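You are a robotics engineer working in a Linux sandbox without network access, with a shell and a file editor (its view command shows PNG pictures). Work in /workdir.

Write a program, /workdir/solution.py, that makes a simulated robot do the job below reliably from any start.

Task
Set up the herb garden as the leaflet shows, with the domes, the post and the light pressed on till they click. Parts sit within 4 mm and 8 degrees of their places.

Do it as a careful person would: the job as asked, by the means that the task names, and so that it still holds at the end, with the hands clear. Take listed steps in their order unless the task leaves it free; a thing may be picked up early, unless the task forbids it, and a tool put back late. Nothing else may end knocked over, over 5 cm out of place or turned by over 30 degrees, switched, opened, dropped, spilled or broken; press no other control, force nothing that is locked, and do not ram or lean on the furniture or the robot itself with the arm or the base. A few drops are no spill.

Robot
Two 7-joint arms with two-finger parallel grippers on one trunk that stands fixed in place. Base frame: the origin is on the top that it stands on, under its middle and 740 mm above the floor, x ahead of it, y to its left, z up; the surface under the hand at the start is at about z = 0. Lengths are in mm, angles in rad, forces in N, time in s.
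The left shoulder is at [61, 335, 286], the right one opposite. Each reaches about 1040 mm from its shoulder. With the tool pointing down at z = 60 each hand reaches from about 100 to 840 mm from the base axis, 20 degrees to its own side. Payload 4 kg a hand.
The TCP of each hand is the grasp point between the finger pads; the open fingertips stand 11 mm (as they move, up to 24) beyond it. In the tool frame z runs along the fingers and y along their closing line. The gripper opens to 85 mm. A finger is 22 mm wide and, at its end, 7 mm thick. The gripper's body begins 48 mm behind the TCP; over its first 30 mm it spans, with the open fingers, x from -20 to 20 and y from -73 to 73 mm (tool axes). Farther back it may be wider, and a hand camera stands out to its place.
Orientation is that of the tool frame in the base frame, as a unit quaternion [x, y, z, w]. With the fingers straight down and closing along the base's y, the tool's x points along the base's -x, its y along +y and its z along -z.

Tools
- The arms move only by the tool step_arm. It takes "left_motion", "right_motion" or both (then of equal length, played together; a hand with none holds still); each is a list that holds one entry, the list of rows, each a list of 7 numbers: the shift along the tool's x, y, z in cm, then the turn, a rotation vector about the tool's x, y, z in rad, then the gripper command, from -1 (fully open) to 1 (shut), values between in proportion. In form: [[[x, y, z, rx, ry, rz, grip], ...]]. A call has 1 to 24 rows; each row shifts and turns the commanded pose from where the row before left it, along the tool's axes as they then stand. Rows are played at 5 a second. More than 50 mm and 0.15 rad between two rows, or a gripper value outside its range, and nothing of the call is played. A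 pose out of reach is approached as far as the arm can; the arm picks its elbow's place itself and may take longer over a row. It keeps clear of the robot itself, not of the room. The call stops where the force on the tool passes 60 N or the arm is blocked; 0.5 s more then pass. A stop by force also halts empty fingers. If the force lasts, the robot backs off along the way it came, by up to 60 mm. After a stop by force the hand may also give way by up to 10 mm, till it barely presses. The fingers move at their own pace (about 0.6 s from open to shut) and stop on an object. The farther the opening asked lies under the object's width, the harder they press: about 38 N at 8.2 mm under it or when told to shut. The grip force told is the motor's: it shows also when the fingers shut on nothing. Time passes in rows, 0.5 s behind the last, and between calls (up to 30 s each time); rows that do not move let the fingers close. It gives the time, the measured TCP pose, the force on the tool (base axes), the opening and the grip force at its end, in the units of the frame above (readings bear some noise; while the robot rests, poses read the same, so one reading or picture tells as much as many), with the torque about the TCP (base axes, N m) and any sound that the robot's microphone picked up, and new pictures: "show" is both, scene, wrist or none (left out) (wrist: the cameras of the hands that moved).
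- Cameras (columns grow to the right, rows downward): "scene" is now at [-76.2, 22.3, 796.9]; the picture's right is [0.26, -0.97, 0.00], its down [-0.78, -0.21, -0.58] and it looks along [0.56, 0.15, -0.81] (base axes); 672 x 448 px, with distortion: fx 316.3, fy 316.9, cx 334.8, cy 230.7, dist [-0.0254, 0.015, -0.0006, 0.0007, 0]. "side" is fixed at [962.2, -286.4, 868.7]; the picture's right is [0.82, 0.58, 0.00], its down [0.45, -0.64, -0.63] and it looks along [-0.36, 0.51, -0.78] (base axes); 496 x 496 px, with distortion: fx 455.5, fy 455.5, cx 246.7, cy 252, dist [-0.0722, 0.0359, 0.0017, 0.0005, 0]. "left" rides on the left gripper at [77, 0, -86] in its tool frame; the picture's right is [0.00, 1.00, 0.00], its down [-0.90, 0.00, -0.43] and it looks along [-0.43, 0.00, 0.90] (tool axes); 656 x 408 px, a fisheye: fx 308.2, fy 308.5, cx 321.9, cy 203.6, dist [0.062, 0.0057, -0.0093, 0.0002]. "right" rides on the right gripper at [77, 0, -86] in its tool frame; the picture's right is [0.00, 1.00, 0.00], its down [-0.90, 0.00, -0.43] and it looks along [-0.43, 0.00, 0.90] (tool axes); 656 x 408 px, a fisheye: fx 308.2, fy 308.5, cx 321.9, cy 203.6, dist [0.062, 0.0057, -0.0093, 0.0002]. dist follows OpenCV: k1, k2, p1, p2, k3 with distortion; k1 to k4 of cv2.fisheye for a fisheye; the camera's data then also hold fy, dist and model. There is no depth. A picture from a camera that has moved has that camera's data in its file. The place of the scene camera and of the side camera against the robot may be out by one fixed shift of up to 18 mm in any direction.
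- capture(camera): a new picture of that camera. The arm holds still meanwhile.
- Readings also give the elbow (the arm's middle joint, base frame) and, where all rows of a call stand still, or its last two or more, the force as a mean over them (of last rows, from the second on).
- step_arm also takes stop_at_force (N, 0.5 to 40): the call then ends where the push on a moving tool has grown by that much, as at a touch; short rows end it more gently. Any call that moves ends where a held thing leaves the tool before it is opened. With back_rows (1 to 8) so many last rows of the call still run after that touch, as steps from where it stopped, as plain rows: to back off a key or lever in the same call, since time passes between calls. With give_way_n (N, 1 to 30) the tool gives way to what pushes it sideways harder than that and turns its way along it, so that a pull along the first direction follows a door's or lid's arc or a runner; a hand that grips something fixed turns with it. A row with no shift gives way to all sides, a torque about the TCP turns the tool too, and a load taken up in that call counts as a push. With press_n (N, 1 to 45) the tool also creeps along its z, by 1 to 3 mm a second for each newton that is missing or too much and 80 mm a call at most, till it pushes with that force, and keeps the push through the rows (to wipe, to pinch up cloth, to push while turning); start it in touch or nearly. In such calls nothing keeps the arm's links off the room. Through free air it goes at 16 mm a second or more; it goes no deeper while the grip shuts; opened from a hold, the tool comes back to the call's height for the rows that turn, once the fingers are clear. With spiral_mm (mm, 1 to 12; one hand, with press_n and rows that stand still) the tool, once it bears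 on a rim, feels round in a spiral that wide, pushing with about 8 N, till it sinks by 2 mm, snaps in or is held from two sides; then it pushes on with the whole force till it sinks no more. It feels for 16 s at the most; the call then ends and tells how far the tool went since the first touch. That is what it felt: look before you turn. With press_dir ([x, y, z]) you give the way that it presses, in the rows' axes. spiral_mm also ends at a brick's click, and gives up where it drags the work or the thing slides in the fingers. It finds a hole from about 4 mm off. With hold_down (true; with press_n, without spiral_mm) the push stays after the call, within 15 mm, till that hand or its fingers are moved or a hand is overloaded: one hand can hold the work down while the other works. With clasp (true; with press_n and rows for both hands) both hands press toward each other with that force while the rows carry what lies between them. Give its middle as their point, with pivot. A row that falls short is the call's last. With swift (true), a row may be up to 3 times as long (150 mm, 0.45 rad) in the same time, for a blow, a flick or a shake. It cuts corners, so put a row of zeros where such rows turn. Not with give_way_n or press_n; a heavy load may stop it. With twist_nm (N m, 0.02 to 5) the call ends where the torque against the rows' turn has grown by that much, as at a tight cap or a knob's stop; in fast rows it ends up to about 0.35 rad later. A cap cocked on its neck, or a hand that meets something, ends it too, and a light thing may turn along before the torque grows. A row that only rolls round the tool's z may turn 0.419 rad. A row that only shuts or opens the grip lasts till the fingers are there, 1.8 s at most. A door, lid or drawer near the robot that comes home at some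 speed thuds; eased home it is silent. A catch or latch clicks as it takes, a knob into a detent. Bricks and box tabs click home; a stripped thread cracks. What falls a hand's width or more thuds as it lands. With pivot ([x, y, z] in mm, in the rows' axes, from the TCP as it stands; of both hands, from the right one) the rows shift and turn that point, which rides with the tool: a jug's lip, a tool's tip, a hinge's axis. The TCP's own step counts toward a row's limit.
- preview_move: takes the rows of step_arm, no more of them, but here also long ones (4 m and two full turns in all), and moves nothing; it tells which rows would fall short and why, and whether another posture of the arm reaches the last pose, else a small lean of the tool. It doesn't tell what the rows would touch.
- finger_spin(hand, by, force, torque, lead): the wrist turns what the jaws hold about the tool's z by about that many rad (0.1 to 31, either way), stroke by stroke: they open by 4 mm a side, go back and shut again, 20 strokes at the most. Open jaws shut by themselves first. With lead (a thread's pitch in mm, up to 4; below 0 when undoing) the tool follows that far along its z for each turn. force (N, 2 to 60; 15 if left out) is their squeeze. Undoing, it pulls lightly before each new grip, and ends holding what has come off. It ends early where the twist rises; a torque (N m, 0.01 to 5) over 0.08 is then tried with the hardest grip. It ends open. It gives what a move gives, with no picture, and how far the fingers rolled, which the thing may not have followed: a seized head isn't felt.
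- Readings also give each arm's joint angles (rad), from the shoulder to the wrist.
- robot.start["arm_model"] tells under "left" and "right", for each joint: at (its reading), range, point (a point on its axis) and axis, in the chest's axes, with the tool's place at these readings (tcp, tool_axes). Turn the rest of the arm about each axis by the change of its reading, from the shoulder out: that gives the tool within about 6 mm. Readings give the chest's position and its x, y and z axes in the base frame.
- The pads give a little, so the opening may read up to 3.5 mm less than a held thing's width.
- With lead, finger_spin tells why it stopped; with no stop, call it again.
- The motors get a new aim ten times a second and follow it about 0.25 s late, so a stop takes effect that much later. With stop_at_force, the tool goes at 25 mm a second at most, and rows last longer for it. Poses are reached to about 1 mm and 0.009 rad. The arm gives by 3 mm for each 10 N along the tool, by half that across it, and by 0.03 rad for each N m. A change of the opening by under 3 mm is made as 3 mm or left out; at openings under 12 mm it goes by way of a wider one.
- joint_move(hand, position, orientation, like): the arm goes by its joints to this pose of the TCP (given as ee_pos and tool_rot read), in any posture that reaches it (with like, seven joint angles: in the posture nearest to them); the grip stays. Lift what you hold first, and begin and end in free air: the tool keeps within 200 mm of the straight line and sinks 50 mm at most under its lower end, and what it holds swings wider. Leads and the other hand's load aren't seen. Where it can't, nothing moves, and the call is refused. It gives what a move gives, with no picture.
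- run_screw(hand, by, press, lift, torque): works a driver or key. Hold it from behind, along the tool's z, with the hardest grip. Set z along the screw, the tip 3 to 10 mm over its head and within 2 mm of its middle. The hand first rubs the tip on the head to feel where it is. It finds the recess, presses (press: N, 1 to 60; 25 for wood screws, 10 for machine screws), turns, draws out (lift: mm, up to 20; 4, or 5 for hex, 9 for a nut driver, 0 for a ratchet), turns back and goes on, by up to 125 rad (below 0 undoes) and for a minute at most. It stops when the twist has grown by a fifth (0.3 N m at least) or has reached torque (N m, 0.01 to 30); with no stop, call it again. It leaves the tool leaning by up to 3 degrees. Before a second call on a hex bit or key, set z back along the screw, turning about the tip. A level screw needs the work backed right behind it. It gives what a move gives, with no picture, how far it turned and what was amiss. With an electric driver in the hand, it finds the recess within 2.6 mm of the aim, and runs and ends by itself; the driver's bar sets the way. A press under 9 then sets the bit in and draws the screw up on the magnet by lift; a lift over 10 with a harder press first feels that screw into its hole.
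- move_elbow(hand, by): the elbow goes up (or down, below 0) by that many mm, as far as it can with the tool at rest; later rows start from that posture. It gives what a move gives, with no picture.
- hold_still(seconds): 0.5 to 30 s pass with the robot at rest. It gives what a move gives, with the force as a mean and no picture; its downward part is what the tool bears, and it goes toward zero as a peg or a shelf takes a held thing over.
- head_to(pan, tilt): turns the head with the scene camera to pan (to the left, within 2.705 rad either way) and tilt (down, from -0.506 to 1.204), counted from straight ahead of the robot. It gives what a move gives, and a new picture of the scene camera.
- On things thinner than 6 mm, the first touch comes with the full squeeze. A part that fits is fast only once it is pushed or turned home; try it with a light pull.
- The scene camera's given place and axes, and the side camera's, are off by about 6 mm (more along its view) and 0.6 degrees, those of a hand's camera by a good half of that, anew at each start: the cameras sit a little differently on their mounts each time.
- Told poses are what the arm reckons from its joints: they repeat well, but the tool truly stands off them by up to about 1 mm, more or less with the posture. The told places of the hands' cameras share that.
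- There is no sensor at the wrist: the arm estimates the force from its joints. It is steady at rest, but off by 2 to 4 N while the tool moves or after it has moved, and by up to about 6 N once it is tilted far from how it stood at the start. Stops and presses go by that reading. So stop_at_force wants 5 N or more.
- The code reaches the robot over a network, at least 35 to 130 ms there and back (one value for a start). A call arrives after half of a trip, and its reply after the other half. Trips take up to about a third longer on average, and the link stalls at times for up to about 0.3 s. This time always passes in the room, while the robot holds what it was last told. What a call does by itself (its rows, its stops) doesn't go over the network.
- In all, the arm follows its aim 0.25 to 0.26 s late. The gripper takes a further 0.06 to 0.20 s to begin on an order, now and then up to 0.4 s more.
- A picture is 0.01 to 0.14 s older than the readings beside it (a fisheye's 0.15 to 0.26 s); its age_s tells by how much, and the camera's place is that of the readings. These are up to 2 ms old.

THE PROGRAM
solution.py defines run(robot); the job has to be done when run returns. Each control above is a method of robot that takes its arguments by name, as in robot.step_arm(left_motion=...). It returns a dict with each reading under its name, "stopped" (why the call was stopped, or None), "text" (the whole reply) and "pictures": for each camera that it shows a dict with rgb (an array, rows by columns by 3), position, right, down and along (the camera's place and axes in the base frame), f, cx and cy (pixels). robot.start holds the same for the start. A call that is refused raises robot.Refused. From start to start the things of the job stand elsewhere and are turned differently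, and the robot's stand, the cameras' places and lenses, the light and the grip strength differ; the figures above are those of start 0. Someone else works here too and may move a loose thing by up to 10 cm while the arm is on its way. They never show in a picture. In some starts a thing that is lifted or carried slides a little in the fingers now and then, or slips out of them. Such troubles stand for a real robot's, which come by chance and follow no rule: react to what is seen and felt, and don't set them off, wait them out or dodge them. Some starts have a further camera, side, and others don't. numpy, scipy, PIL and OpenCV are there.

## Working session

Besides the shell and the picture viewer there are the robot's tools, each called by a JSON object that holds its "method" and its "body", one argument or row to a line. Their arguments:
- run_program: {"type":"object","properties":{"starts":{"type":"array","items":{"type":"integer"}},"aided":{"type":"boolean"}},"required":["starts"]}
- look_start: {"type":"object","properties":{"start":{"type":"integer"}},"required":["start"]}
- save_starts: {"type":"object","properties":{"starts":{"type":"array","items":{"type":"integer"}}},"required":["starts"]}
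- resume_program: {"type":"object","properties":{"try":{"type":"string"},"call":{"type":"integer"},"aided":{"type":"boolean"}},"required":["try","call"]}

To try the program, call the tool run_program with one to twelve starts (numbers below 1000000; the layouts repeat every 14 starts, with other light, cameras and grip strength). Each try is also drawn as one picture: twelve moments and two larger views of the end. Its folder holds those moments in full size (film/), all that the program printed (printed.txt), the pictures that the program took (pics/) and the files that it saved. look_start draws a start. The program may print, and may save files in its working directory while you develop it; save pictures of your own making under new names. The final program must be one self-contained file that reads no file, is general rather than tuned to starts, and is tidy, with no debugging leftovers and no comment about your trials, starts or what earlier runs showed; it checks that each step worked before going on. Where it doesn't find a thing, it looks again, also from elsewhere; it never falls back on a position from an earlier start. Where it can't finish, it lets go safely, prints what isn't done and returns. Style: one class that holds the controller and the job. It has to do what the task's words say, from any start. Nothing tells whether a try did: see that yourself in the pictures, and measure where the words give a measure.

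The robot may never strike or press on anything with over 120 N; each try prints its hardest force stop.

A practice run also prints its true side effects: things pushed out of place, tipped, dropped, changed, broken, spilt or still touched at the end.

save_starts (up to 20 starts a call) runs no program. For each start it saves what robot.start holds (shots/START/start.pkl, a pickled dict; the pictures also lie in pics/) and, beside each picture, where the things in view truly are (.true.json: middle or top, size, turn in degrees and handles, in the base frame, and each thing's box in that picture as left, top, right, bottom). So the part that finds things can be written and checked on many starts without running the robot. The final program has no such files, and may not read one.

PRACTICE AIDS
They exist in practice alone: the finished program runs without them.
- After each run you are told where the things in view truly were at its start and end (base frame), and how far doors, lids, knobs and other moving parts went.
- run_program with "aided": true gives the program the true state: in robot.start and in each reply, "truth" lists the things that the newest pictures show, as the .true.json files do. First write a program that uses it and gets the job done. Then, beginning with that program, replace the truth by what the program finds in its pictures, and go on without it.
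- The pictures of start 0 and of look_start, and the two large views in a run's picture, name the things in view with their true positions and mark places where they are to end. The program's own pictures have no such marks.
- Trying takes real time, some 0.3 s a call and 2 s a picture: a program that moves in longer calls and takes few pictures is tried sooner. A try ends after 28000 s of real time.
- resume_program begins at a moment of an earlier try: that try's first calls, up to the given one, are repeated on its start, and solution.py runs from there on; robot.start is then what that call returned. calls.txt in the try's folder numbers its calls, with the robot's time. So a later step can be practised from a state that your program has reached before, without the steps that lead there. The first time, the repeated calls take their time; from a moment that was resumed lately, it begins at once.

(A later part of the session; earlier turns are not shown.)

```bash
cd /workdir; cat dev/src/f_job.py
```

```text
    # ------------------------------------------------------------ handling

    def rise(self):
        """Lifts the hand clear of the table, after backing it out along its fingers as far as that takes."""
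        start, points, ways = self.tool(), self.moving_points(), []
        for back in (30, 70, 120) if self.held is None and start[2, 3] < 150 else (0, 30, 70, 120):
            out = start @ shift(z=-back)
            top = shift(z=max(145 - apply(out, points)[:, 2].min(), 30)) @ out
            room = self.gaps(between(out, top, [0.35, 0.7, 1]), points, self.obstacles(), 4.0).min()
            ways.append((room - back / 30, out, top))
        _, out, top = max(ways, key=lambda way: way[0])
        self.line(out, 10.0)
        self.line(top, 15.0)

    def holding(self):
        return self.width() > max(self.grip.shut + 0.8, 2.0) and abs(self.width() - self.grip.width) < 9

    def expect_holding(self):
        if not self.holding():
            raise Setback("the " + self.held.kind.name + " slipped out")

    def sight(self, thing):
        """Looks at a thing that the hand is about to take."""
        view, before = self.look(), thing.pose
        self.check(view, thing)
        spin = 0.01 if thing.kind.round and lean(before) < 5 else 4
        if self.follow([thing], [view], (4, 4, 0.3, 0.3, 0.3, spin)) is False:
            self.lose(thing)
            raise Setback("moved: " + thing.kind.name)
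        if np.linalg.norm(apply(thing.pose - before, [thing.kind.middle])) > 5:
            raise Setback("the " + thing.kind.name + " has shifted")
        if thing.kind is POST:
            self.check_key(thing, view)

    def check_key(self, post, view):
        """Makes sure how the post is turned about its length, which shows only from near."""
        pose, options = post.pose, []
        for twin in self.twins(POST, pose):
            post.pose = pose @ twin
            self.fit([post], [view], [FLAT if lean(pose) < 5 else (2, 2, 1.5, 1, 1, 1)], (5, 3, 2, 2))
            options.append((self.agreement([post], [view])[0], post.pose))
        agreement, best = max(options, key=lambda option: option[0])
        post.pose = pose
        if agreement > options[0][0] + self.key_margin and apart(pose, best)[1] > 12:
            post.pose = best
            self.key_margin *= 1.6
            raise Setback("the post is turned otherwise")

    def fetch(self, thing, grip):
        """Picks a thing up, looking at it twice on the way in."""
        self.grip = grip
        self.travel(thing.pose @ grip.tool @ shift(z=-APPROACH), grip.wide)
        self.sight(thing)
        self.settle(thing.pose @ grip.tool @ shift(z=-22), tolerance=2.0)
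        self.sight(thing)
        goal = thing.pose @ grip.tool
        try:
            self.settle(goal)
            self.set_jaws(grip.shut)
            if not self.holding():
                raise Setback("the fingers missed the " + thing.kind.name)
        except Setback:
            self.set_jaws(grip.wide)
            self.lose(thing, fell=True)
            raise
        self.held, self.taken_at, self.misses, self.tries_left = thing, goal, 0, 5
        holds = between(grip.hold, grip.tool, [0, 0.5, 1] if apart(grip.hold, grip.tool)[1] > 1 else [0])
        self.as_gripped = shift(*(inverse(self.tool()) @ goal)[:3, 3] * [1, 0, 1]) @ inverse(holds)
        thing.in_hand = self.as_gripped[0]
        self.expect_free(self.line(shift(z=LIFT) @ goal, 12.0))
        self.inspect()

    def inspect(self, least=0.35):
        """Looks at the held thing and past it; returns the garden's offset in that view."""
        view = self.look()
        self.expect_holding()
        if self.fit_in_hand(view) < 0.33:
            self.tries_left = 0
            raise Setback("the " + self.held.kind.name + " isn't held as it should be")
        return self.check(view, least=least)

    def let_go(self):
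        thing, grip = self.held, self.grip
        thing.pose = self.tool() @ thing.in_hand
        self.set_jaws(min(grip.width + 12, grip.wide))
        self.held = None
        self.line(self.tool() @ shift(z=-APPROACH), 12.0)

    def lower(self):
        """Lowers what the hand holds, if anything, till it rests on something, and lets go."""
        thing = self.held
        if thing:
            self.line(shift(z=-self.tool()[2, 3]) @ self.tool(), 5.0, stop_at_force=5)
            self.let_go()
            self.lose(thing, fell=True)

    def put_back(self):
        """Returns what the hand holds, if anything, to where it was taken."""
        if self.held:
            self.travel(shift(z=LIFT) @ self.taken_at)
            self.lower()

    def set_down(self, spot):
        """Stands the held thing on a spot."""
        thing = self.held
        self.travel(shift(z=LIFT) @ spot @ inverse(thing.in_hand))
        self.inspect()
        self.settle(shift(z=8) @ spot @ inverse(thing.in_hand), tolerance=2.0)
        if thing.kind is POST:
            self.inspect()
            self.settle(shift(z=8) @ spot @ inverse(thing.in_hand), tolerance=2.0)
        self.line(shift(z=-11) @ self.tool(), 3.0, stop_at_force=5)
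        self.line(shift(z=0.4) @ self.tool())
        self.let_go()
        thing.set_downs += 1
        thing.pose = shift(*(thing.pose - spot)[:2, 3]) @ spot
        if lean(spot) > 10 or self.misses:
            self.lose(thing, fell=self.misses > 0)
        elif not self.follow([thing], [self.look()], (3, 3, 0.3, 0.3, 0.3, 3)):
            self.lose(thing, fell=True)
            raise Setback("the " + thing.kind.name + " didn't stay")

    def nudge(self, thing):
        """Slides a thing that can't be taken where it lies into the open."""
        start, end, on_top = self.plan_nudge(thing)
        self.travel(start @ shift(z=-APPROACH), 0.0)
        self.sight(thing)
        try:
            self.settle(start, tolerance=2.0)
            if on_top:
                self.line(shift(z=-20) @ start, 3.0, stop_at_force=5)
                self.line(shift(*(end - start)[:3, 3]) @ self.tool(), 7.0, **self.pressing(7))
            else:
                self.line(end, 5.0, stop_at_force=6)
                self.line(between(self.tool(), start, [0.15])[0])
            self.rise()
        finally:
            self.lose(thing, fell=True)

    def make_room(self, thing):
        """Gets a thing within the hand's reach: takes a neighbour away, or else pushes the thing."""
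        self.crowded = thing
        clearing = self.plan_clearing(thing)
        if clearing:
            return self.fetch(*clearing)
        try:
            self.nudge(thing)
        except Setback:
            self.lose(thing, fell=True)
            raise

    def pressing(self, force):
        return {"press_n": force, "press_dir": (-self.tool()[2, :3]).tolist()}

    def press(self, force, rows, **options):
        """Pushes straight down."""
        self.play([self.tool()] * rows, **self.pressing(force), **options)

    def push_home(self, thing, height, entered):
        """Presses the held thing down, feeling for the way in till its height is under `entered`."""
        part = thing.kind
        if height() > 3 and not thing.clicked:
            self.press(10, 8)
        if entered < height() < (part.entry - 3 if part is POST else np.inf) and not thing.clicked:
            self.press(12, 2, spiral_mm=4)
        # Pushed any harder, a dome would only slide in the fingers.
        for force in (part.push,) if part is DOME else (part.push, part.push + 10):
            if part.button and height() < entered and not thing.clicked:
                self.press(force, 6)
        self.press(3, 4)

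    def insert(self, seat, index):
        """Puts the held thing into its seat, presses it home and lets go."""
        thing, part = self.held, self.held.kind
        pose = self.seat_poses(seat)[index]
        self.travel(shift(z=part.lead) @ pose @ inverse(thing.in_hand))
        offset = self.inspect(0.55)
        goal = offset @ pose @ inverse(thing.in_hand)
        thing.clicked = False
        tip = apply(thing.in_hand, [part.foot])[0]
        drop = float(self.release_height(Record(hold=inverse(thing.in_hand), width=self.grip.width), pose,
                                         pose[2, 3] + part.ledge))
        entered = drop + part.inside

        def height():
            return (apply(self.tool(), [tip]) - apply(goal, [tip]))[0, 2]

        # The post's foot is too far from the hand to slide on the rim, so it is set down anew a little aside.
        for aside in (0, 2, -2, 4, -4) if part is POST else (0,):
            self.settle(shift(*aside * pose[:2, 0], part.entry + 6) @ goal, tip)
            self.line(shift(z=(drop or -3) - height()) @ self.tool(), 4.0, stop_at_force=7)
            if part.push:
                self.push_home(thing, height, entered)
            if thing.clicked or not self.holding():
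                break
        if not thing.clicked:
            self.expect_holding()
            if height() > entered:
                self.line(shift(z=part.lead) @ goal, 10.0)
                self.misses += 1
                self.garden_measured = False
                raise Setback("the " + part.name + " doesn't go in")
            self.check(self.look(), least=0.55)
        self.let_go()
        thing.pose = pose
        self.confirm(thing)

    def confirm(self, thing):
        """Makes sure that a part that has just been let go is in its seat."""
        view = self.look()
        offset = self.check(view, thing)
        thing.pose = offset @ thing.pose
        there = self.follow([thing], [view], IN_SEAT, 0.45 if thing.clicked else 0.6)
        thing.pose = inverse(offset) @ thing.pose
        if not (there and self.take_seat(thing)):
            self.lose(thing, fell=True)

    def press_from_above(self, thing):
        """Presses a part that is in its seat with the shut fingers till it clicks."""
        top = apply(thing.pose, [thing.kind.button])[0]
        heading, tilt = (grid.ravel() for grid in np.meshgrid(np.arange(0, 360, 15), [0, 10, 20]))
        tools = pointing(*top, heading, tilt) @ shift(z=-fingertip(0.0) - 1)
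        cost = self.rate(thing, tools, [Record(width=0.0, wide=0.0)] * len(tools), LIFT) + tilt
        if not np.isfinite(cost).any():
            raise Setback("the " + thing.kind.name + " can't be pressed")
        self.travel(shift(z=LIFT) @ tools[cost.argmin()], 0.0)
        tool = self.check(self.look()) @ tools[cost.argmin()]
        self.settle(shift(z=thing.kind.entry) @ tool)
        self.line(shift(z=-4) @ tool, 3.0, stop_at_force=6)
        self.press(10, 6)
        if self.tool()[2, 3] < tool[2, 3] + thing.kind.inside and not thing.clicked:
            self.press(thing.kind.push + 10, 8)
        silent = not thing.clicked
        self.press(3, 4)
        if silent and self.tool()[2, 3] < tool[2, 3] - 0.3:  # it was home already
            thing.clicked = True
        self.line(shift(z=LIFT) @ self.tool(), 12.0)
        self.garden_measured = False
        if not thing.clicked:
            self.unseat(thing)
            raise Setback("the " + thing.kind.name + " doesn't click")

    # ------------------------------------------------------------ the job

    def list_seats(self):
        """The places of the parts in the leaflet's order, each given on the part that carries it."""
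        def seat(part, carrier, *offset):
            return Record(kind=part, carrier=carrier, offset=shift(*offset), thing=None)

        tank = Record(thing=self.tank)
        deck, post = seat(DECK, tank, 0, 0, 72), seat(POST, tank, 0, SOCKET_Y, 50)
        baskets = [seat(BASKET, deck, x, 0, -29) for x in HOLES]
        return ([deck] + baskets + [seat(PLUG, basket, 0, 0, 3) for basket in baskets]
                + [seat(DOME, basket, 0, 0, 43) for basket in baskets] + [post, seat(LIGHT, post, 0, -SOCKET_Y, 182)])

    def seat_poses(self, seat):
        """All the poses that a part may have in a seat."""
        carrier = seat.carrier.thing.pose if seat.carrier.thing else self.seat_poses(seat.carrier)[0]
        turns = AROUND if seat.kind.round else (0, 180) if seat.kind is DECK else (0,)
        return carrier @ seat.offset @ turn("z", np.array(turns))

    def free_seats(self, part):
        return [seat for seat in self.seats if seat.kind is part and seat.thing is None]

    def free_poses(self, part):
        return np.concatenate([self.seat_poses(seat) for seat in self.free_seats(part)])

    def due(self):
        """The kind of part that comes next in the leaflet."""
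        return next((seat.kind for seat in self.seats if seat.thing is None), None)

    def take_seat(self, thing):
        """Counts a thing as fitted if it is in a free seat; one that has yet to click may stand a little high."""
        for seat in self.seats:
            if seat.kind is thing.kind and seat.thing is None and seat.carrier.thing:
                poses = self.seat_poses(seat)
                pose = poses[apart(poses, thing.pose)[1].argmin()]
                error = inverse(pose) @ thing.pose
                foot = apply(error, [thing.kind.foot])[0] - thing.kind.foot
                high = thing.kind.entry if thing.kind.button else 3.5
                if np.linalg.norm(foot[:2]) < 3.5 and -3.5 < foot[2] < high and lean(error) < 7 and (
                        thing.kind.round or abs(heading_of(error)) < 6):
                    seat.thing, thing.seated, thing.pose = thing, True, pose
                    self.garden_measured &= thing.kind not in (DECK, DOME, POD, LIGHT) and self.due() is not DOME
                    return True
        return False

    def unseat(self, thing):
        """Takes a thing and what it carries off the list of those fitted, so that they are looked for again.

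        A basket with its dome clicked on counts from then on as a single thing, a pod.
        """
        seat = next(seat for seat in self.seats if seat.thing is thing)
        if thing.kind is DOME and thing.clicked:
            seat, thing = seat.carrier, seat.carrier.thing
        carried = [other for other in self.seats if other.carrier is seat and other.thing]
        if any(other.kind is DOME and other.thing.clicked for other in carried):
            seat.kind = thing.kind = POD
        for other in carried:
            if thing.kind is POD:
                self.seats.remove(other)
                self.things.remove(other.thing)
            else:
                self.unseat(other.thing)
        seat.thing, thing.seated = None, False
        self.lose(thing, fell=True)

    def choose(self, part):
        """The loose thing of a kind to take next, with its plan if there is any; the awkward ones go first."""
        loose, plans = [thing for thing in self.of_kind(part) if not thing.seated], []
        for thing in sorted(loose, key=lambda thing: -lean(thing.pose)):
            plan = self.plan_or_none(thing)
            if plan and plan.spot is None:
                return thing, plan
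            if plan:
                plans.append((thing, plan))
        return plans[0] if plans else (loose[self.chance.integers(len(loose))], None)

    def take_next(self):
        """Picks up the next part. The light is moved into reach early, while the arm can still pass low."""
        early = self.due() is BASKET and self.light_tries > 0
        thing, plan = self.choose(LIGHT if early else self.due())
        self.light_tries -= early
        if early and plan and plan.spot is None:
            self.light_tries = 0
        elif plan is None:
            self.make_room(thing)
        else:
            if thing.kind is LIGHT and plan.spot is None:
                self.measure_post()
            self.fetch(thing, plan.grip)

    def deliver(self):
        """Takes the held thing to a free seat, or else to a spot where it can be gripped anew."""
        self.tries_left -= 1
        if self.tries_left < 0:
            return self.put_back() if self.tries_left > -4 else self.lower()
        thing = self.held
        measured = Record(**{**vars(self.grip), "hold": inverse(thing.in_hand)})
        free, poses = self.free_seats(thing.kind), self.free_poses(thing.kind)
        if self.grip.fits and thing.kind is self.due() and self.misses < 2:
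            as_planned = max(apart(measured.hold, self.grip.hold)) < 3.5
            for grip in [measured, self.grip] if as_planned else [measured]:
                cost, which = self.fitting_costs(thing, [grip], poses)
                if np.isfinite(cost[0]):
                    number, index = divmod(which[0], len(poses) // len(free))
                    return self.insert(free[number], index)
        try:
            spot = self.plan_spot(thing, poses, [(0.0, measured)]).spot
        except Setback:
            self.tries_left = 0
            raise
        self.set_down(spot)

    def advance(self):
        """Does the next piece of the job; returns False once there is none."""
        if self.table is None:
            self.park_right_hand()
            self.survey()
        if self.missing():
            self.search()
        for thing in self.things:
            if not thing.seated and thing is not self.held:
                self.take_seat(thing)
        unpressed = [thing for thing in self.garden()[1:] if thing.kind.button and not thing.clicked]
        if not self.garden_measured:
            self.review()
        elif self.held:
            self.deliver()
        elif unpressed:
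            self.press_from_above(unpressed[0])
        elif self.due():
            self.take_next()
        else:
            return False
        return True

    def review(self):
        """Measures the garden and how its open baskets sit, and makes sure that no part has left its seat."""
        views = self.measure_garden()
        if len(self.garden()) == 2:
            self.fit(self.garden(), views, [FLAT, FLAT], (2.5, 2))
        self.garden_measured = True
        for seat in self.seats:
            agreement, shown = self.agreement([seat.thing], views) if seat.thing else (1, 0)
            if shown > 30 and agreement < 0.35:
                self.unseat(seat.thing)
                self.garden_measured = False
                raise Setback("the " + seat.kind.name + " has left its seat")
        for seat in self.free_seats(DOME) if self.due() is DOME else ():
            basket = seat.carrier.thing
            basket.pose = self.seat_poses(seat.carrier)[0]
            self.fit([basket], views, [PLAY], (3, 2, 1.5))

    def measure_post(self):
        """Finds where the top of the fitted post is, which the light will hide."""
        post = self.of_kind(POST)[0]
        views = self.look_from(self.vantages(apply(post.pose, [POST.button])[0] - [0, 0, 25], 3, 110.0))
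        if not self.follow([thing for thing in self.garden() if thing is not post], views, STEADY):
            self.lose(self.tank)
            raise Setback("the tank has been moved")
        post.pose = self.seat_poses(self.seats[-2])[0]
        self.fit([post], views, [(0.5, 0.5, 0.5, 0.7, 0.7, 1.5)], (4, 2.5, 1.5, 1.5), [post.pose @ shift(z=15)])

    def recover(self):
        """Gets the hand clear after a setback, and gives up for lost what is no longer in it."""
        if self.aim is not None:
            self.failed_aims.append(self.aim)
        self.wait(1.0)
        if self.held and not self.holding():
            self.held.pose = self.tool() @ self.held.in_hand
            self.lose(self.held, fell=True)
            self.held = None
            self.set_jaws(self.grip.wide)
        self.rise()

    def attempt(self, step):
        """Runs a step and returns what it returns; after a setback, gets clear and returns True."""
        try:
            return step()
        except Stuck as stuck:
            print("Stopping:", stuck)
            return False
        except (Setback, self.robot.Refused, ValueError) as setback:
            print("Setback:", setback)
            return step == self.recover or self.attempt(self.recover) is not False

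    def run(self):
        fewest, tries = len(self.seats), 0
        while tries < 30 and self.attempt(self.advance):
            free = sum(seat.thing is None for seat in self.seats)
            fewest, tries = (free, 0) if free < fewest else (fewest, tries + 1)
        for step in (self.put_back, self.put_back, self.lower, lambda: self.travel(PARKED)):
            self.attempt(step)
        undone = [seat.kind.name for seat in self.seats
                  if seat.thing is None or seat.kind.button and not seat.thing.clicked]
        print("Not done: " + ", ".join(undone) if undone else "The herb garden is set up.")


def run(robot):
    HerbGarden(robot).run()
```

{"method": "run_program", "body": {
  "starts": [154,155,156,157,158,159]
}}

```text
start 154: the program ran to its end; ended at 819 s after 508 calls; force stops 0; side effects: none; picture: runs/054_start154/film.png
truly, at the start (base frame, mm): herb garden tank middle [552.0, 225.0, 39.0], turned -87.0 degrees; grow deck middle [743.0, 197.0, 22.0], turned -90.0 degrees; grow basket middle [229.0, 276.0, 36.0], turned 82.0 degrees; peat plug middle [422.0, 280.0, 12.0], turned 127.0 degrees; grow basket middle [357.0, 200.0, 36.0], turned 180.0 degrees; peat plug middle [393.0, 364.0, 28.0], turned 73.0 degrees; grow basket middle [372.0, 127.0, 36.0], turned 44.0 degrees; peat plug middle [284.0, 111.0, 38.0], turned 180.0 degrees; grow dome middle [284.0, 346.0, 25.0], turned 97.0 degrees; grow dome middle [217.0, 201.0, 25.0], turned 180.0 degrees; grow dome middle [216.0, 111.0, 25.0], turned 180.0 degrees; lamp post middle [159.0, 201.0, 24.0], turned 0.0 degrees; grow light middle [958.0, 198.0, 21.0], turned 4.0 degrees; herb garden leaflet middle [594.0, -105.0, 133.0], turned 172.0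 degrees; herb garden parts board middle [263.0, 201.0, 12.0], turned 180.0 degrees
truly, at the end (base frame, mm): herb garden tank middle [552.0, 225.0, 39.0], turned -87.0 degrees; grow deck middle [536.0, 224.0, 84.0], turned -87.0 degrees; grow basket middle [531.0, 310.0, 69.0], turned 149.0 degrees; peat plug middle [532.0, 311.0, 74.0], turned 111.0 degrees; grow basket middle [535.0, 225.0, 69.0], turned -67.0 degrees; peat plug middle [542.0, 139.0, 74.0], turned 36.0 degrees; grow basket middle [541.0, 139.0, 69.0], turned 27.0 degrees; peat plug middle [535.0, 226.0, 74.0], turned -153.0 degrees; grow dome middle [535.0, 225.0, 101.0], turned 71.0 degrees; grow dome middle [541.0, 139.0, 101.0], turned 128.0 degrees; grow dome middle [531.0, 310.0, 101.0], turned 144.0 degrees; lamp post middle [608.0, 229.0, 150.0], turned -87.0 degrees; grow light middle [566.0, 226.0, 242.0], turned -87.0 degrees; herb garden leaflet middle [594.0, -105.0, 133.0], turned 172.0 degrees
Setback: stopped in row 4 (left hand): the held thing left the tool; the commanded pose is now the measured one
Setback: stopped in row 4 (left hand): the held thing left the tool; the commanded pose is now the measured one
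The herb garden is set up.

start 155: the program ran to its end; ended at 661 s after 438 calls; force stops 0; side effects: none; picture: runs/054_start155/film.png
truly, at the start (base frame, mm): herb garden tank middle [561.0, 208.0, 39.0], turned 103.0 degrees; grow deck middle [806.0, 264.0, 22.0], turned -95.0 degrees; grow basket middle [394.0, 325.0, 36.0], turned -95.0 degrees; peat plug middle [292.0, 293.0, 38.0], turned 104.0 degrees; grow basket middle [406.0, 214.0, 36.0], turned -74.0 degrees; peat plug middle [323.0, 202.0, 38.0], turned 179.0 degrees; grow basket middle [393.0, 110.0, 36.0], turned 179.0 degrees; peat plug middle [321.0, 112.0, 38.0], turned 179.0 degrees; grow dome middle [303.0, 362.0, 22.0], turned 119.0 degrees; grow dome middle [255.0, 204.0, 25.0], turned 179.0 degrees; grow dome middle [253.0, 114.0, 25.0], turned 179.0 degrees; lamp post middle [197.0, 205.0, 24.0], turned -1.0 degrees; grow light middle [968.0, 175.0, 21.0], turned 82.0 degrees; herb garden leaflet middle [512.0, -104.0, 133.0], turned -173.0 degrees; herb garden parts board middle [301.0, 203.0, 12.0], turned 179.0 degrees
truly, at the end (base frame, mm): herb garden tank middle [561.0, 208.0, 39.0], turned 103.0 degrees; grow deck middle [577.0, 212.0, 84.0], turned -77.0 degrees; grow basket middle [597.0, 128.0, 69.0], turned -138.0 degrees; peat plug middle [559.0, 294.0, 74.0], turned 119.0 degrees; grow basket middle [577.0, 213.0, 69.0], turned -101.0 degrees; peat plug middle [576.0, 214.0, 74.0], turned -171.0 degrees; grow basket middle [558.0, 296.0, 69.0], turned 165.0 degrees; peat plug middle [596.0, 129.0, 74.0], turned -146.0 degrees; grow dome middle [597.0, 128.0, 101.0], turned 75.0 degrees; grow dome middle [558.0, 296.0, 101.0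], turned 122.0 degrees; grow dome middle [577.0, 213.0, 101.0], turned 153.0 degrees; lamp post middle [505.0, 195.0, 150.0], turned 104.0 degrees; grow light middle [546.0, 205.0, 242.0], turned 103.0 degrees; herb garden leaflet middle [512.0, -104.0, 133.0], turned -173.0 degrees
The herb garden is set up.

start 156: the program ran to its end; ended at 715 s after 475 calls; force stops 0; side effects: none; picture: runs/054_start156/film.png
truly, at the start (base frame, mm): herb garden tank middle [596.0, 244.0, 39.0], turned 61.0 degrees; grow deck middle [824.0, 213.0, 22.0], turned -92.0 degrees; grow basket middle [190.0, 348.0, 36.0], turned 127.0 degrees; peat plug middle [297.0, 292.0, 38.0], turned 180.0 degrees; grow basket middle [240.0, 127.0, 36.0], turned -43.0 degrees; peat plug middle [297.0, 202.0, 38.0], turned 180.0 degrees; grow basket middle [348.0, 121.0, 36.0], turned 89.0 degrees; peat plug middle [236.0, 268.0, 38.0], turned -84.0 degrees; grow dome middle [271.0, 348.0, 25.0], turned -176.0 degrees; grow dome middle [229.0, 202.0, 25.0], turned -180.0 degrees; grow dome middle [421.0, 118.0, 21.0], turned -92.0 degrees; lamp post middle [171.0, 202.0, 24.0], turned 0.0 degrees; grow light middle [997.0, 172.0, 21.0], turned 100.0 degrees; herb garden leaflet middle [541.0, -102.0, 133.0], turned 169.0 degrees; herb garden parts board middle [275.0, 202.0, 12.0], turned 180.0 degrees
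truly, at the end (base frame, mm): herb garden tank middle [596.0, 244.0, 39.0], turned 61.0 degrees; grow deck middle [610.0, 236.0, 84.0], turned -119.0 degrees; grow basket middle [570.0, 162.0, 69.0], turned -7.0 degrees; peat plug middle [653.0, 312.0, 74.0], turned 118.0 degrees; grow basket middle [653.0, 311.0, 69.0], turned 30.0 degrees; peat plug middle [611.0, 237.0, 74.0], turned 147.0 degrees; grow basket middle [611.0, 237.0, 69.0], turned 156.0 degrees; peat plug middle [570.0, 163.0, 74.0], turned -4.0 degrees; grow dome middle [570.0, 162.0, 101.0], turned -95.0 degrees; grow dome middle [611.0, 237.0, 101.0], turned -85.0 degrees; grow dome middle [653.0, 311.0, 101.0], turned -2.0 degrees; lamp post middle [546.0, 272.0, 150.0], turned 61.0 degrees; grow light middle [583.0, 251.0, 241.0], turned 61.0 degrees; herb garden leaflet middle [541.0, -102.0, 133.0], turned 169.0 degrees
The herb garden is set up.

start 157: the program ran to its end; ended at 889 s after 518 calls; force stops 0; side effects: none; picture: runs/054_start157/film.png
truly, at the start (base frame, mm): herb garden tank middle [574.0, 232.0, 39.0], turned 1.0 degrees; grow deck middle [809.0, 170.0, 22.0], turned -90.0 degrees; grow basket middle [378.0, 325.0, 36.0], turned 13.0 degrees; peat plug middle [224.0, 363.0, 28.0], turned -168.0 degrees; grow basket middle [369.0, 202.0, 36.0], turned -180.0 degrees; peat plug middle [317.0, 334.0, 38.0], turned 8.0 degrees; grow basket middle [441.0, 99.0, 19.0], turned 79.0 degrees; peat plug middle [164.0, 60.0, 38.0], turned 170.0 degrees; grow dome middle [229.0, 292.0, 25.0], turned -180.0 degrees; grow dome middle [229.0, 202.0, 25.0], turned -180.0 degrees; grow dome middle [229.0, 112.0, 25.0], turned -180.0 degrees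; lamp post middle [171.0, 202.0, 24.0], turned 0.0 degrees; grow light middle [1029.0, 162.0, 20.0], turned 8.0 degrees; herb garden leaflet middle [583.0, -106.0, 133.0], turned 177.0 degrees; herb garden parts board middle [275.0, 202.0, 12.0], turned -180.0 degrees
truly, at the end (base frame, mm): herb garden tank middle [574.0, 232.0, 39.0], turned 1.0 degrees; grow deck middle [573.0, 216.0, 84.0], turned -179.0 degrees; grow basket middle [658.0, 218.0, 69.0], turned -2.0 degrees; peat plug middle [489.0, 214.0, 74.0], turned 114.0 degrees; grow basket middle [573.0, 216.0, 69.0], turned -168.0 degrees; peat plug middle [658.0, 218.0, 74.0], turned 73.0 degrees; grow basket middle [489.0, 214.0, 69.0], turned 78.0 degrees; peat plug middle [574.0, 216.0, 74.0], turned -142.0 degrees; grow dome middle [573.0, 216.0, 101.0], turned 71.0 degrees; grow dome middle [489.0, 214.0, 101.0], turned -128.0 degrees; grow dome middle [658.0, 218.0, 101.0], turned -128.0 degrees; lamp post middle [572.0, 289.0, 150.0], turned 1.0 degrees; grow light middle [573.0, 247.0, 242.0], turned 1.0 degrees; herb garden leaflet middle [583.0, -106.0, 133.0], turned 177.0 degrees
The herb garden is set up.

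start 158: the program ran to its end; ended at 701 s after 471 calls; force stops 0; side effects: none; picture: runs/054_start158/film.png
truly, at the start (base frame, mm): herb garden tank middle [577.0, 220.0, 39.0], turned 77.0 degrees; grow deck middle [830.0, 183.0, 22.0], turned -93.0 degrees; grow basket middle [235.0, 127.0, 36.0], turned 26.0 degrees; peat plug middle [312.0, 283.0, 38.0], turned 175.0 degrees; grow basket middle [459.0, 189.0, 20.0], turned -75.0 degrees; peat plug middle [201.0, 345.0, 38.0], turned -169.0 degrees; grow basket middle [402.0, 104.0, 36.0], turned 171.0 degrees; peat plug middle [295.0, 104.0, 38.0], turned 175.0 degrees; grow dome middle [402.0, 348.0, 21.0], turned -63.0 degrees; grow dome middle [244.0, 214.0, 25.0], turned 33.0 degrees; grow dome middle [189.0, 46.0, 23.0], turned -32.0 degrees; lamp post middle [178.0, 205.0, 24.0], turned -5.0 degrees; grow light middle [983.0, 167.0, 21.0], turned -92.0 degrees; herb garden leaflet middle [522.0, -92.0, 133.0], turned 178.0 degrees; herb garden parts board middle [281.0, 195.0, 12.0], turned 175.0 degrees
truly, at the end (base frame, mm): herb garden tank middle [577.0, 220.0, 39.0], turned 77.0 degrees; grow deck middle [593.0, 217.0, 84.0], turned -103.0 degrees; grow basket middle [593.0, 217.0, 69.0], turned -2.0 degrees; peat plug middle [612.0, 297.0, 74.0], turned -128.0 degrees; grow basket middle [612.0, 298.0, 69.0], turned -137.0 degrees; peat plug middle [575.0, 134.0, 74.0], turned 73.0 degrees; grow basket middle [574.0, 133.0, 69.0], turned 127.0 degrees; peat plug middle [594.0, 218.0, 74.0], turned -154.0 degrees; grow dome middle [574.0, 133.0, 101.0], turned 156.0 degrees; grow dome middle [593.0, 217.0, 101.0], turned 130.0 degrees; grow dome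 middle [612.0, 298.0, 101.0], turned 129.0 degrees; lamp post middle [521.0, 232.0, 150.0], turned 77.0 degrees; grow light middle [563.0, 223.0, 242.0], turned 77.0 degrees; herb garden leaflet middle [522.0, -92.0, 133.0], turned 178.0 degrees
The herb garden is set up.

start 159: the program ran to its end; ended at 726 s after 472 calls; force stops 0; side effects: none; picture: runs/054_start159/film.png
truly, at the start (base frame, mm): herb garden tank middle [553.0, 207.0, 39.0], turned -88.0 degrees; grow deck middle [733.0, 196.0, 22.0], turned -94.0 degrees; grow basket middle [342.0, 330.0, 36.0], turned -81.0 degrees; peat plug middle [279.0, 284.0, 38.0], turned -177.0 degrees; grow basket middle [356.0, 197.0, 36.0], turned -177.0 degrees; peat plug middle [215.0, 337.0, 38.0], turned 103.0 degrees; grow basket middle [360.0, 107.0, 36.0], turned -177.0 degrees; peat plug middle [288.0, 104.0, 38.0], turned -177.0 degrees; grow dome middle [211.0, 280.0, 25.0], turned -177.0 degrees; grow dome middle [238.0, 204.0, 25.0], turned 158.0 degrees; grow dome middle [192.0, 47.0, 25.0], turned 4.0 degrees; lamp post middle [158.0, 188.0, 24.0], turned 3.0 degrees; grow light middle [885.0, 185.0, 21.0], turned -94.0 degrees; herb garden leaflet middle [598.0, -101.0, 133.0], turned 174.0 degrees; herb garden parts board middle [262.0, 193.0, 12.0], turned -177.0 degrees
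truly, at the end (base frame, mm): herb garden tank middle [553.0, 207.0, 39.0], turned -88.0 degrees; grow deck middle [537.0, 206.0, 84.0], turned -88.0 degrees; grow basket middle [534.0, 291.0, 69.0], turned -141.0 degrees; peat plug middle [538.0, 208.0, 74.0], turned -174.0 degrees; grow basket middle [537.0, 207.0, 69.0], turned 146.0 degrees; peat plug middle [534.0, 292.0, 74.0], turned 30.0 degrees; grow basket middle [541.0, 122.0, 69.0], turned 160.0 degrees; peat plug middle [541.0, 122.0, 74.0], turned -169.0 degrees; grow dome middle [534.0, 291.0, 101.0], turned 116.0 degrees; grow dome middle [541.0, 122.0, 101.0], turned 73.0 degrees; grow dome middle [537.0, 207.0, 101.0], turned -12.0 degrees; lamp post middle [610.0, 209.0, 150.0], turned -88.0 degrees; grow light middle [568.0, 207.0, 242.0], turned -87.0 degrees; herb garden leaflet middle [598.0, -101.0, 133.0], turned 174.0 degrees
Setback: stopped in row 8 (left hand): the held thing left the tool; the commanded pose is now the measured one
The herb garden is set up.
```

```bash
cd /workdir; cat dev/t49.py; cat dev/t50.py; cat dev/inj_drop3.py; cat dev/dbg.py; cat dev/kit.py
```

```text
exec(open('/workdir/dev/kit.py').read())
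import re as _re, functools
def case(d,n,k=4):
    g=restore(d,n)[0]
    def V(n):
        r=pickle.load(open(f'{d}/v{n:03d}.pkl','rb')); return g.make_view(r['pictures']['left'],r['tool'],r['w']),r['truth']
    vs=[V(i) for i in range(n-k+1,n+1)]
    return g,[v for v,_ in vs],[t for _,T in vs for t in T if 'dome' in t['name']]
if __name__=='__main__':
  tg=HerbGarden.try_guess
  def try_guess(self,part,pose,views):
    r=list(tg(self,part,pose,views))
    for a,q in r:
        p=q.pose; te=self.teeters(part,p); self.level(q,views); b=self.agreement([q],views)[0]; l=lean(q.pose); c=centre(q); q.pose=p
        print('  %3.0f -> %.2f %s %s %3.0f | levelled %.2f %s %3.0f'%(lean(pose),a,te,centre(q),lean(p),b,c,l))
    return r
  HerbGarden.try_guess=try_guess
  for d,n in (('150',78),('151',82)):
    g,W,T=case('/workdir/runs/051_start'+d,n)
    t=[t for t in g.missing()][0]; print(d,[x.kind.name for x in g.missing()],t.fell)
    g.find(DOME,W,g.hulls(W),(0,10,82)); print('=>',centre(t),lean(t.pose),g.agreement([t],W))
    globals()['im'+d]=[overlay(g,v,[t],250,[t]) for v in W]
  tile(im150+im151,4)
import sys
__name__='x'
exec(open('/workdir/dev/t49.py').read())
for d in sys.argv[1:]:
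    for n in _re.findall(r'find_missing 4 views up to v(\d+) True \[.dome',open(d+'/log.txt').read()):
        g,W,T=case(d,int(n)); M=[t for t in g.missing() if t.kind is DOME]; t0=time.time()
        g.find(DOME,W,g.hulls(W),(0,10,82))
        for t in M:
            if t.pose is None: print(d,n,'LOST'); continue
            u=min(T,key=lambda u:np.linalg.norm(centre(t)-u['centre']))
            print(d[-3:],n,'%.0f vs %d'%(lean(t.pose),u['tilt']),centre(t)-u['centre'],'%.2f'%g.agreement([t],W)[0],'%.0fs'%(time.time()-t0),flush=True)

_insert = Dbg.insert
def insert(self, seat, index):
    t = self.held
    if t.kind in (DECK, POST, LIGHT) and not t.__dict__.get('dropped'):
        t.dropped = True
        rng = np.random.default_rng(int(self.reply['time_s'] * 10))
        start = self.tool(); goal = shift(z=t.kind.lead + 15) @ self.seat_poses(seat)[index] @ inverse(t.in_hand)
        share = rng.uniform(0.15, 1.0)
        tool = between(start, goal, [share])[0]; tool[2, 3] = max(start[2, 3], goal[2, 3] if share > .35 else tool[2, 3] + 30)
        self.travel(tool)
        self.say('DROP at', self.tool()[:3, 3], share)
        self.set_jaws(self.grip.wide)
        raise Setback('dropped for practice')
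    _insert(self, seat, index)
Dbg.insert = insert
MAXFAIL = 25


import pickle, time, traceback
np.set_printoptions(precision=1, suppress=True, linewidth=220)


class Dbg(HerbGarden):
    n = 0
    truth = []
    off = np.zeros(3)

    def say(self, *a):
        print('%6.1f' % self.reply['time_s'], *a)

    def state(self):
        return dict(things=[dict(name=t.kind.name, pose=t.pose, last=t.last, in_hand=t.in_hand, seated=t.seated, clicked=t.clicked, fell=t.fell) for t in self.things],
                    held=self.things.index(self.held) if self.held else None, mount=self.mount, gain=self.gain, table=self.table, reply={k: v for k, v in self.reply.items() if k != 'pictures'},
                    seats=[self.things.index(s.thing) if s.thing else None for s in self.seats], grip=self.grip and vars(self.grip), opening=self.opening, bias=np.mean(self.biases, 0))

    def look(self):
        self.wait(0.5)
        if self.held:
            self.held.pose = self.tool() @ self.held.in_hand
        r = self.listen(self.robot.capture(camera='left'))
        self.truth = r.get('truth', []); self.note_bias(r['pictures']['left'])
        pickle.dump(dict(pictures=r['pictures'], truth=self.truth, tool=self.tool(), w=self.width(), state=self.state()), open('v%03d.pkl' % self.n, 'wb'))
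        v = self.make_view(r['pictures']['left'], self.tool(), self.width()); v.n = self.n; self.n += 1
        return v

    def listen(self, reply):
        r = super().listen(reply)
        for l in reply['text'].splitlines():
            if l.startswith('heard'): self.say('      ', l, [t.kind.name for t in self.things if t.clicked])
        return r

    def put_back(self):
        if self.held: self.say('PUT BACK')
        super().put_back()

    def cmp(self, t):
        if t.pose is None: return 'lost'
        c = apply(t.pose, [t.kind.middle])[0]
        s = '%s at %s tilt %.1f yaw %.1f' % (t.kind.name, c, lean(t.pose), heading_of(t.pose))
        m = [u for u in self.truth if u['name'].split()[-1] == t.kind.name.split()[-1]]
        if m:
            u = min(m, key=lambda u: np.linalg.norm(c - u['centre']))
            s += ' | err %s true tilt %d yaw %d' % (c - u['centre'] - self.off, u['tilt'], u['yaw'])
        return s

    def survey(self):
        t0 = time.time(); super().survey(); self.say('survey %.0fs' % (time.time() - t0), 'mount', self.mount[:3, 3], np.degrees(rotvec(self.mount)))
        self.truth = self.robot.start.get('truth', [])
        m = [u for u in self.truth if 'tank' in u['name']]
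        if m: self.off = apply(self.tank.pose, [TANK.middle])[0] - m[0]['centre']
        for t in self.things: self.say('  ', self.cmp(t))

    def find_missing(self, views):
        miss = [t for t in self.things if t.pose is None]; r = super().find_missing(views)
        self.say('find_missing', len(views), 'views up to v%d' % views[-1].n, r, [self.cmp(t) for t in miss] if len(miss) < 15 else [t.kind.name for t in miss if t.pose is None]); return r

    def follow(self, things, views, *a):
        thing = things[0]; b = thing.pose; a0 = self.agreement(things, views); r = super().follow(things, views, *a); d = apart(b, thing.pose)
        if r is False or not thing.seated or len(views) > 1 or self.target: self.say('  follow v%d' % views[-1].n, r, 'agree %.2f->%.2f/%.0f moved %s %.1f' % (a0[0], *self.agreement(things, views), (thing.pose - b)[:3, 3], d[1]), self.cmp(thing) if not thing.seated or len(views) > 1 else 'garden')
        return r

    def fit_in_hand(self, view):
        b = self.held.in_hand; r = super().fit_in_hand(view); m = self.held.in_hand @ inverse(b)
        self.say('  in hand v%d agree %.2f/%.0f w %.1f' % (view.n, r, self.agreement([self.held], [view])[1], self.width()), m[:3, 3], np.degrees(rotvec(m)), self.cmp(self.held)); return r

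    def fetch(self, thing, grip):
        T = thing.pose @ grip.tool
        self.say('FETCH', self.cmp(thing), 'grip at', grip.hold[:3, 3], 'lean %.0f head %.0f' % (180 - lean(T), heading_of(T)), 'w', grip.width); super().fetch(thing, grip)

    def set_down(self, spot):
        self.say('SETDOWN', spot[:3, 3], '%.0f' % heading_of(spot)); super().set_down(spot)

    def insert(self, seat, index):
        T = self.seat_poses(seat)[index] @ inverse(self.held.in_hand)
        self.say('INSERT', seat.kind.name, self.seats.index(seat), 'lean %.0f head %.0f' % (180 - lean(T), heading_of(T))); self.target = (seat, index)
        try: super().insert(seat, index)
        finally: self.target = None
    target = None

    def play(self, poses, hand='left', **o):
        r = super().play(poses, hand, **o)
        if 'press_n' in o or r or self.held and 'stop_at_force' in o:
            e = ''
            if self.target and self.held:
                tip = [[0, SOCKET_Y * (self.held.kind is LIGHT), 0]]; P = self.seat_poses(self.target[0])[self.target[1]]
                e = 'off %s' % (apply(self.tool() @ self.held.in_hand, tip) - apply(P, tip))[0]
            self.say('    ', {k: v for k, v in o.items() if k != 'press_dir'}, e or self.tool()[:3, 3], 'F', self.force(), 'w', self.width(), (r or '')[:90], ' '.join(l for l in self.reply['text'].splitlines() if 'spiral' in l or 'felt' in l)[:250])
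        return r

    def press_from_above(self, thing):
        self.say('PRESS', self.cmp(thing)); super().press_from_above(thing); self.say('   clicked', thing.clicked)

    def measure_post(self):
        p = self.of_kind(POST)[0]; b = apply(p.pose, [POST.button])[0]; super().measure_post(); self.say('post top', b, '->', apply(p.pose, [POST.button])[0], self.cmp(p))

    def choose(self, part):
        t0 = time.time(); pickle.dump(self.state(), open('plan%03d.pkl' % self.n, 'wb')); r = super().choose(part); self.say('choose %.1fs cost %.1f' % (time.time() - t0, r[1].cost if r[1] else -1), 'spot' if r[1] and r[1].spot is not None else ''); return r

    def nudge(self, thing):
        self.say('NUDGE', self.cmp(thing)); super().nudge(thing)

    def make_room(self, thing):
        self.say('MAKE ROOM', self.cmp(thing)); super().make_room(thing)

    def review(self):
        super().review()
        if self.due() is DOME: self.say('play', [np.round((s.carrier.thing.pose - self.seat_poses(s.carrier)[0])[:3, 3], 1).tolist() for s in self.free_seats(DOME)])

    def measure_garden(self):
        v = super().measure_garden(); self.say('garden', ' '.join('%s %.2f/%.0f' % (t.kind.name, *self.agreement([t], v)) for t in self.garden())); return v

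    fails = 0
    def recover(self):
        self.fails += 1
        if isinstance(__import__('sys').exc_info()[1], ValueError): traceback.print_exc(file=__import__('sys').stdout)
        if self.fails > MAXFAIL: raise Stuck('debug limit')
        super().recover()


MAXFAIL = 9


def run(robot):
    import sys
    pickle.dump({k: v for k, v in robot.start.items() if k != 'pictures'}, open('start.pkl', 'wb'))
    out = sys.stdout; sys.stdout = log = open('log.txt', 'w'); t0 = time.time()
    try: g = Dbg(robot); g.run()
    except Exception: traceback.print_exc(file=log)
    finally: sys.stdout = out; log.close()
    L = open('log.txt').read().splitlines()
    print('\n'.join([l[:110] for l in L[:-1] if l.startswith(('Setback', 'Stopping'))][:8] + L[-1:]), '| sim %.0f real %.0f' % (g.reply['time_s'], time.time() - t0))
import time,pickle,sys,json,glob,os
_P=sorted(glob.glob('/workdir/dev/src/*.py'))
_src=''.join(open(f).read() for f in _P)+open('/workdir/dev/truthkit.py').read()
open('/tmp/_all.py','w').write(_src); exec(compile(_src,'/tmp/_all.py','exec'))
np.set_printoptions(precision=2,suppress=True,linewidth=170)
def new(st):
    st=dict(st); st['pictures']={'left':{'position':apply(motion(st['left_ee_pos'],Rotation.from_quat(st['left_tool_rot']).as_rotvec()),[CAMERA])[0]}}
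    return HerbGarden(Record(start=st))
def loadrun(d,names):
    st=pickle.load(open(d+'/start.pkl','rb')) if os.path.exists(d+'/start.pkl') else pickle.load(open('/workdir/shots/3/start.pkl','rb'))
    g=new(st); g.views=[]; recs=[]
    for n in names:
        r=pickle.load(open(f'{d}/{n}.pkl','rb')); p=r['pictures']['left']
        if 'tool' in r: tool=r['tool']
        else:
            tool=np.eye(4); tool[:3,3]=r['pose'][0]; tool[:3,:3]=r['pose'][1]
        g.views.append(g.make_view(p,tool,r.get('w',85))); recs.append(r)
    return g,recs
def bgr(view): return (255*(np.clip(view.image[:,:,::-1]/255,0,1))**0.75).astype(np.uint8).copy()
STARTS=[28,29,30,31,32,33,34,35,39,40,41]
def survey(s,names=None,mount=True):
    d=f'/workdir/runs/015_start{s}'
    g,recs=loadrun(d,names or [f's{i}' for i in range(13)])
    if mount:
        m=np.load(d+'/mount.npy'); g.mount=m if m.shape==(4,4) else motion(m[:3],np.radians(m[3:])); g.calibrated=True
    g.balance(g.views)
    for v in g.views: g.develop(v)
    seen=[]
    for r in [pickle.load(open(d+'/start.pkl','rb'))]+recs:
        for t in r['truth']:
            if not any(u['name']==t['name'] and np.linalg.norm(np.subtract(u['centre'],t['centre']))<15 for u in seen): seen.append(t)
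    g.truth=truth_things(seen)
    return g

LAB={'wood':(90,160,210),'green':(40,140,40),'brown':(0,0,230),'blue':(255,160,0),'white':(255,255,255),'black':(120,0,120)}
def labels(v): return (sum(v.shares[k][...,None]*np.array(c) for k,c in LAB.items())*(.3+.7*v.clear[...,None])).astype(np.uint8)
def tile(ims,cols,out='/tmp/m.png'):
    ims=list(ims); H=max(i.shape[0] for i in ims); W=max(i.shape[1] for i in ims)
    ims=[np.pad(i,((0,H-i.shape[0]),(0,W-i.shape[1]),(0,0))) for i in ims]
    while len(ims)%cols: ims.append(np.zeros_like(ims[0]))
    cv2.imwrite(out,np.vstack([np.hstack(ims[i:i+cols]) for i in range(0,len(ims),cols)]))
def overlay(g,v,things,scale=1,crop=None,reach=2.5,found=True):
    im=bgr(v); o=np.zeros(2)
    if crop is not None:
        P=np.vstack([project(v,apply(t.pose,t.kind.corners)) for t in crop]); lo=np.clip(P.min(0)-12,0,[640,390]).astype(int); hi=np.clip(P.max(0)+12,lo+8,[656,408]).astype(int)
        im=im[lo[1]:hi[1],lo[0]:hi[0]]; o=lo
        if scale>20: scale=scale/max(im.shape[:2])
    im=cv2.resize(im,None,fx=scale,fy=scale,interpolation=cv2.INTER_CUBIC)
    for t in things:
        f=g.match_edges(v,t,reach)
        if not f: continue
        px=project(v,f.points); n=unit(project(v,f.points+.1*unit(f.pull))-px)
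        for p,nn,of,st,ol in zip(px,n,f.offset,f.strength,f.outline):
            q=lambda p: tuple(np.round(((p-o+.5)*scale-.5)*16).astype(int))
            cv2.circle(im,q(p),16,(0,0,255) if ol else (255,0,255),-1,cv2.LINE_AA,4)
            if found and st>.15: cv2.line(im,q(p),q(p+of*nn),(0,255,255),1,cv2.LINE_AA,4)
    return im
def twist(m): return np.r_[m[:3,3],np.degrees(rotvec(m))]
def yaw(p): return np.degrees(np.arctan2(p[1,0],p[0,0]))
def centre(t): return apply(t.pose,[t.kind.middle])[0]
def restore(d,n):
    r=pickle.load(open(f'{d}/v{n:03d}.pkl','rb')); st=r['state']
    g=new(pickle.load(open(d+'/start.pkl','rb')))
    g.mount,g.gain,g.table,g.reply,g.calibrated=st['mount'],st['gain'],st['table'],st['reply'],True
    for t,u in zip(g.things,st['things']):
        for k in ('pose','last','in_hand','seated','clicked','fell'): setattr(t,k,u.get(k))
    if len(st['things'])<16: g.things[-1].pose=shift(570,-2,0)
    g.held=g.things[st['held']] if st['held'] is not None else None
    for s,i in zip(g.seats,st['seats']): s.thing=g.things[i] if i is not None else None
    g.grip=Record(**st['grip']) if st['grip'] else None; g.opening=st['opening']
    g.as_gripped=inverse(between(g.grip.hold,g.grip.tool,[0,.5,1] if apart(g.grip.hold,g.grip.tool)[1]>1 else [0])) if g.grip else None
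    g.biases=[st['bias']] if 'bias' in st else [r['pictures']['left']['position']-apply(r['tool'],[CAMERA])[0]]
    return g,g.make_view(r['pictures']['left'],g.tool(),r['w']),r
def restore_plan(d,n):
    st=pickle.load(open(f'{d}/plan{n:03d}.pkl','rb'))
    g=new(pickle.load(open(d+'/start.pkl','rb')))
    g.mount,g.gain,g.table,g.reply,g.calibrated=st['mount'],st['gain'],st['table'],st['reply'],True
    for t,u in zip(g.things,st['things']):
        for k in ('pose','last','in_hand','seated','clicked','fell'): setattr(t,k,u.get(k))
    if len(st['things'])<16: g.things[-1].pose=shift(570,-2,0)
    g.held=g.things[st['held']] if st['held'] is not None else None
    for s,i in zip(g.seats,st['seats']): s.thing=g.things[i] if i is not None else None
    g.grip=Record(**st['grip']) if st['grip'] else None; g.opening=st['opening']; g.biases=[st.get('bias',np.zeros(3))]
    return g
def from_pics(d,ns,g=None,w=50):
    "views out of a run's pics/"
    r=pickle.load(open('/workdir/runs/049_start146/v001.pkl','rb')); p=r['pictures']['left']
    cam=lambda p: motion(p['position'],rotvec(np.c_[p['right'],p['down'],p['along']]))
    rel=inverse(cam(p))@r['tool']
    if g is None:
        g=new(pickle.load(open('/workdir/runs/049_start146/start.pkl','rb')))
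    out=[]
    for n in ns:
        p=json.load(open(f'{d}/pics/{n:03d}_left.json')); p['rgb']=cv2.imread(f'{d}/pics/{n:03d}_left.png')[:,:,::-1].copy()
        v=g.make_view(p,cam(p)@rel,w); v.n=n; out.append(v)
    return g,out
def labels(v): return (sum(v.shares[k][...,None]/255*np.array(c) for k,c in LAB.items())*(.3+.7*v.clear[...,None])).astype(np.uint8)
```

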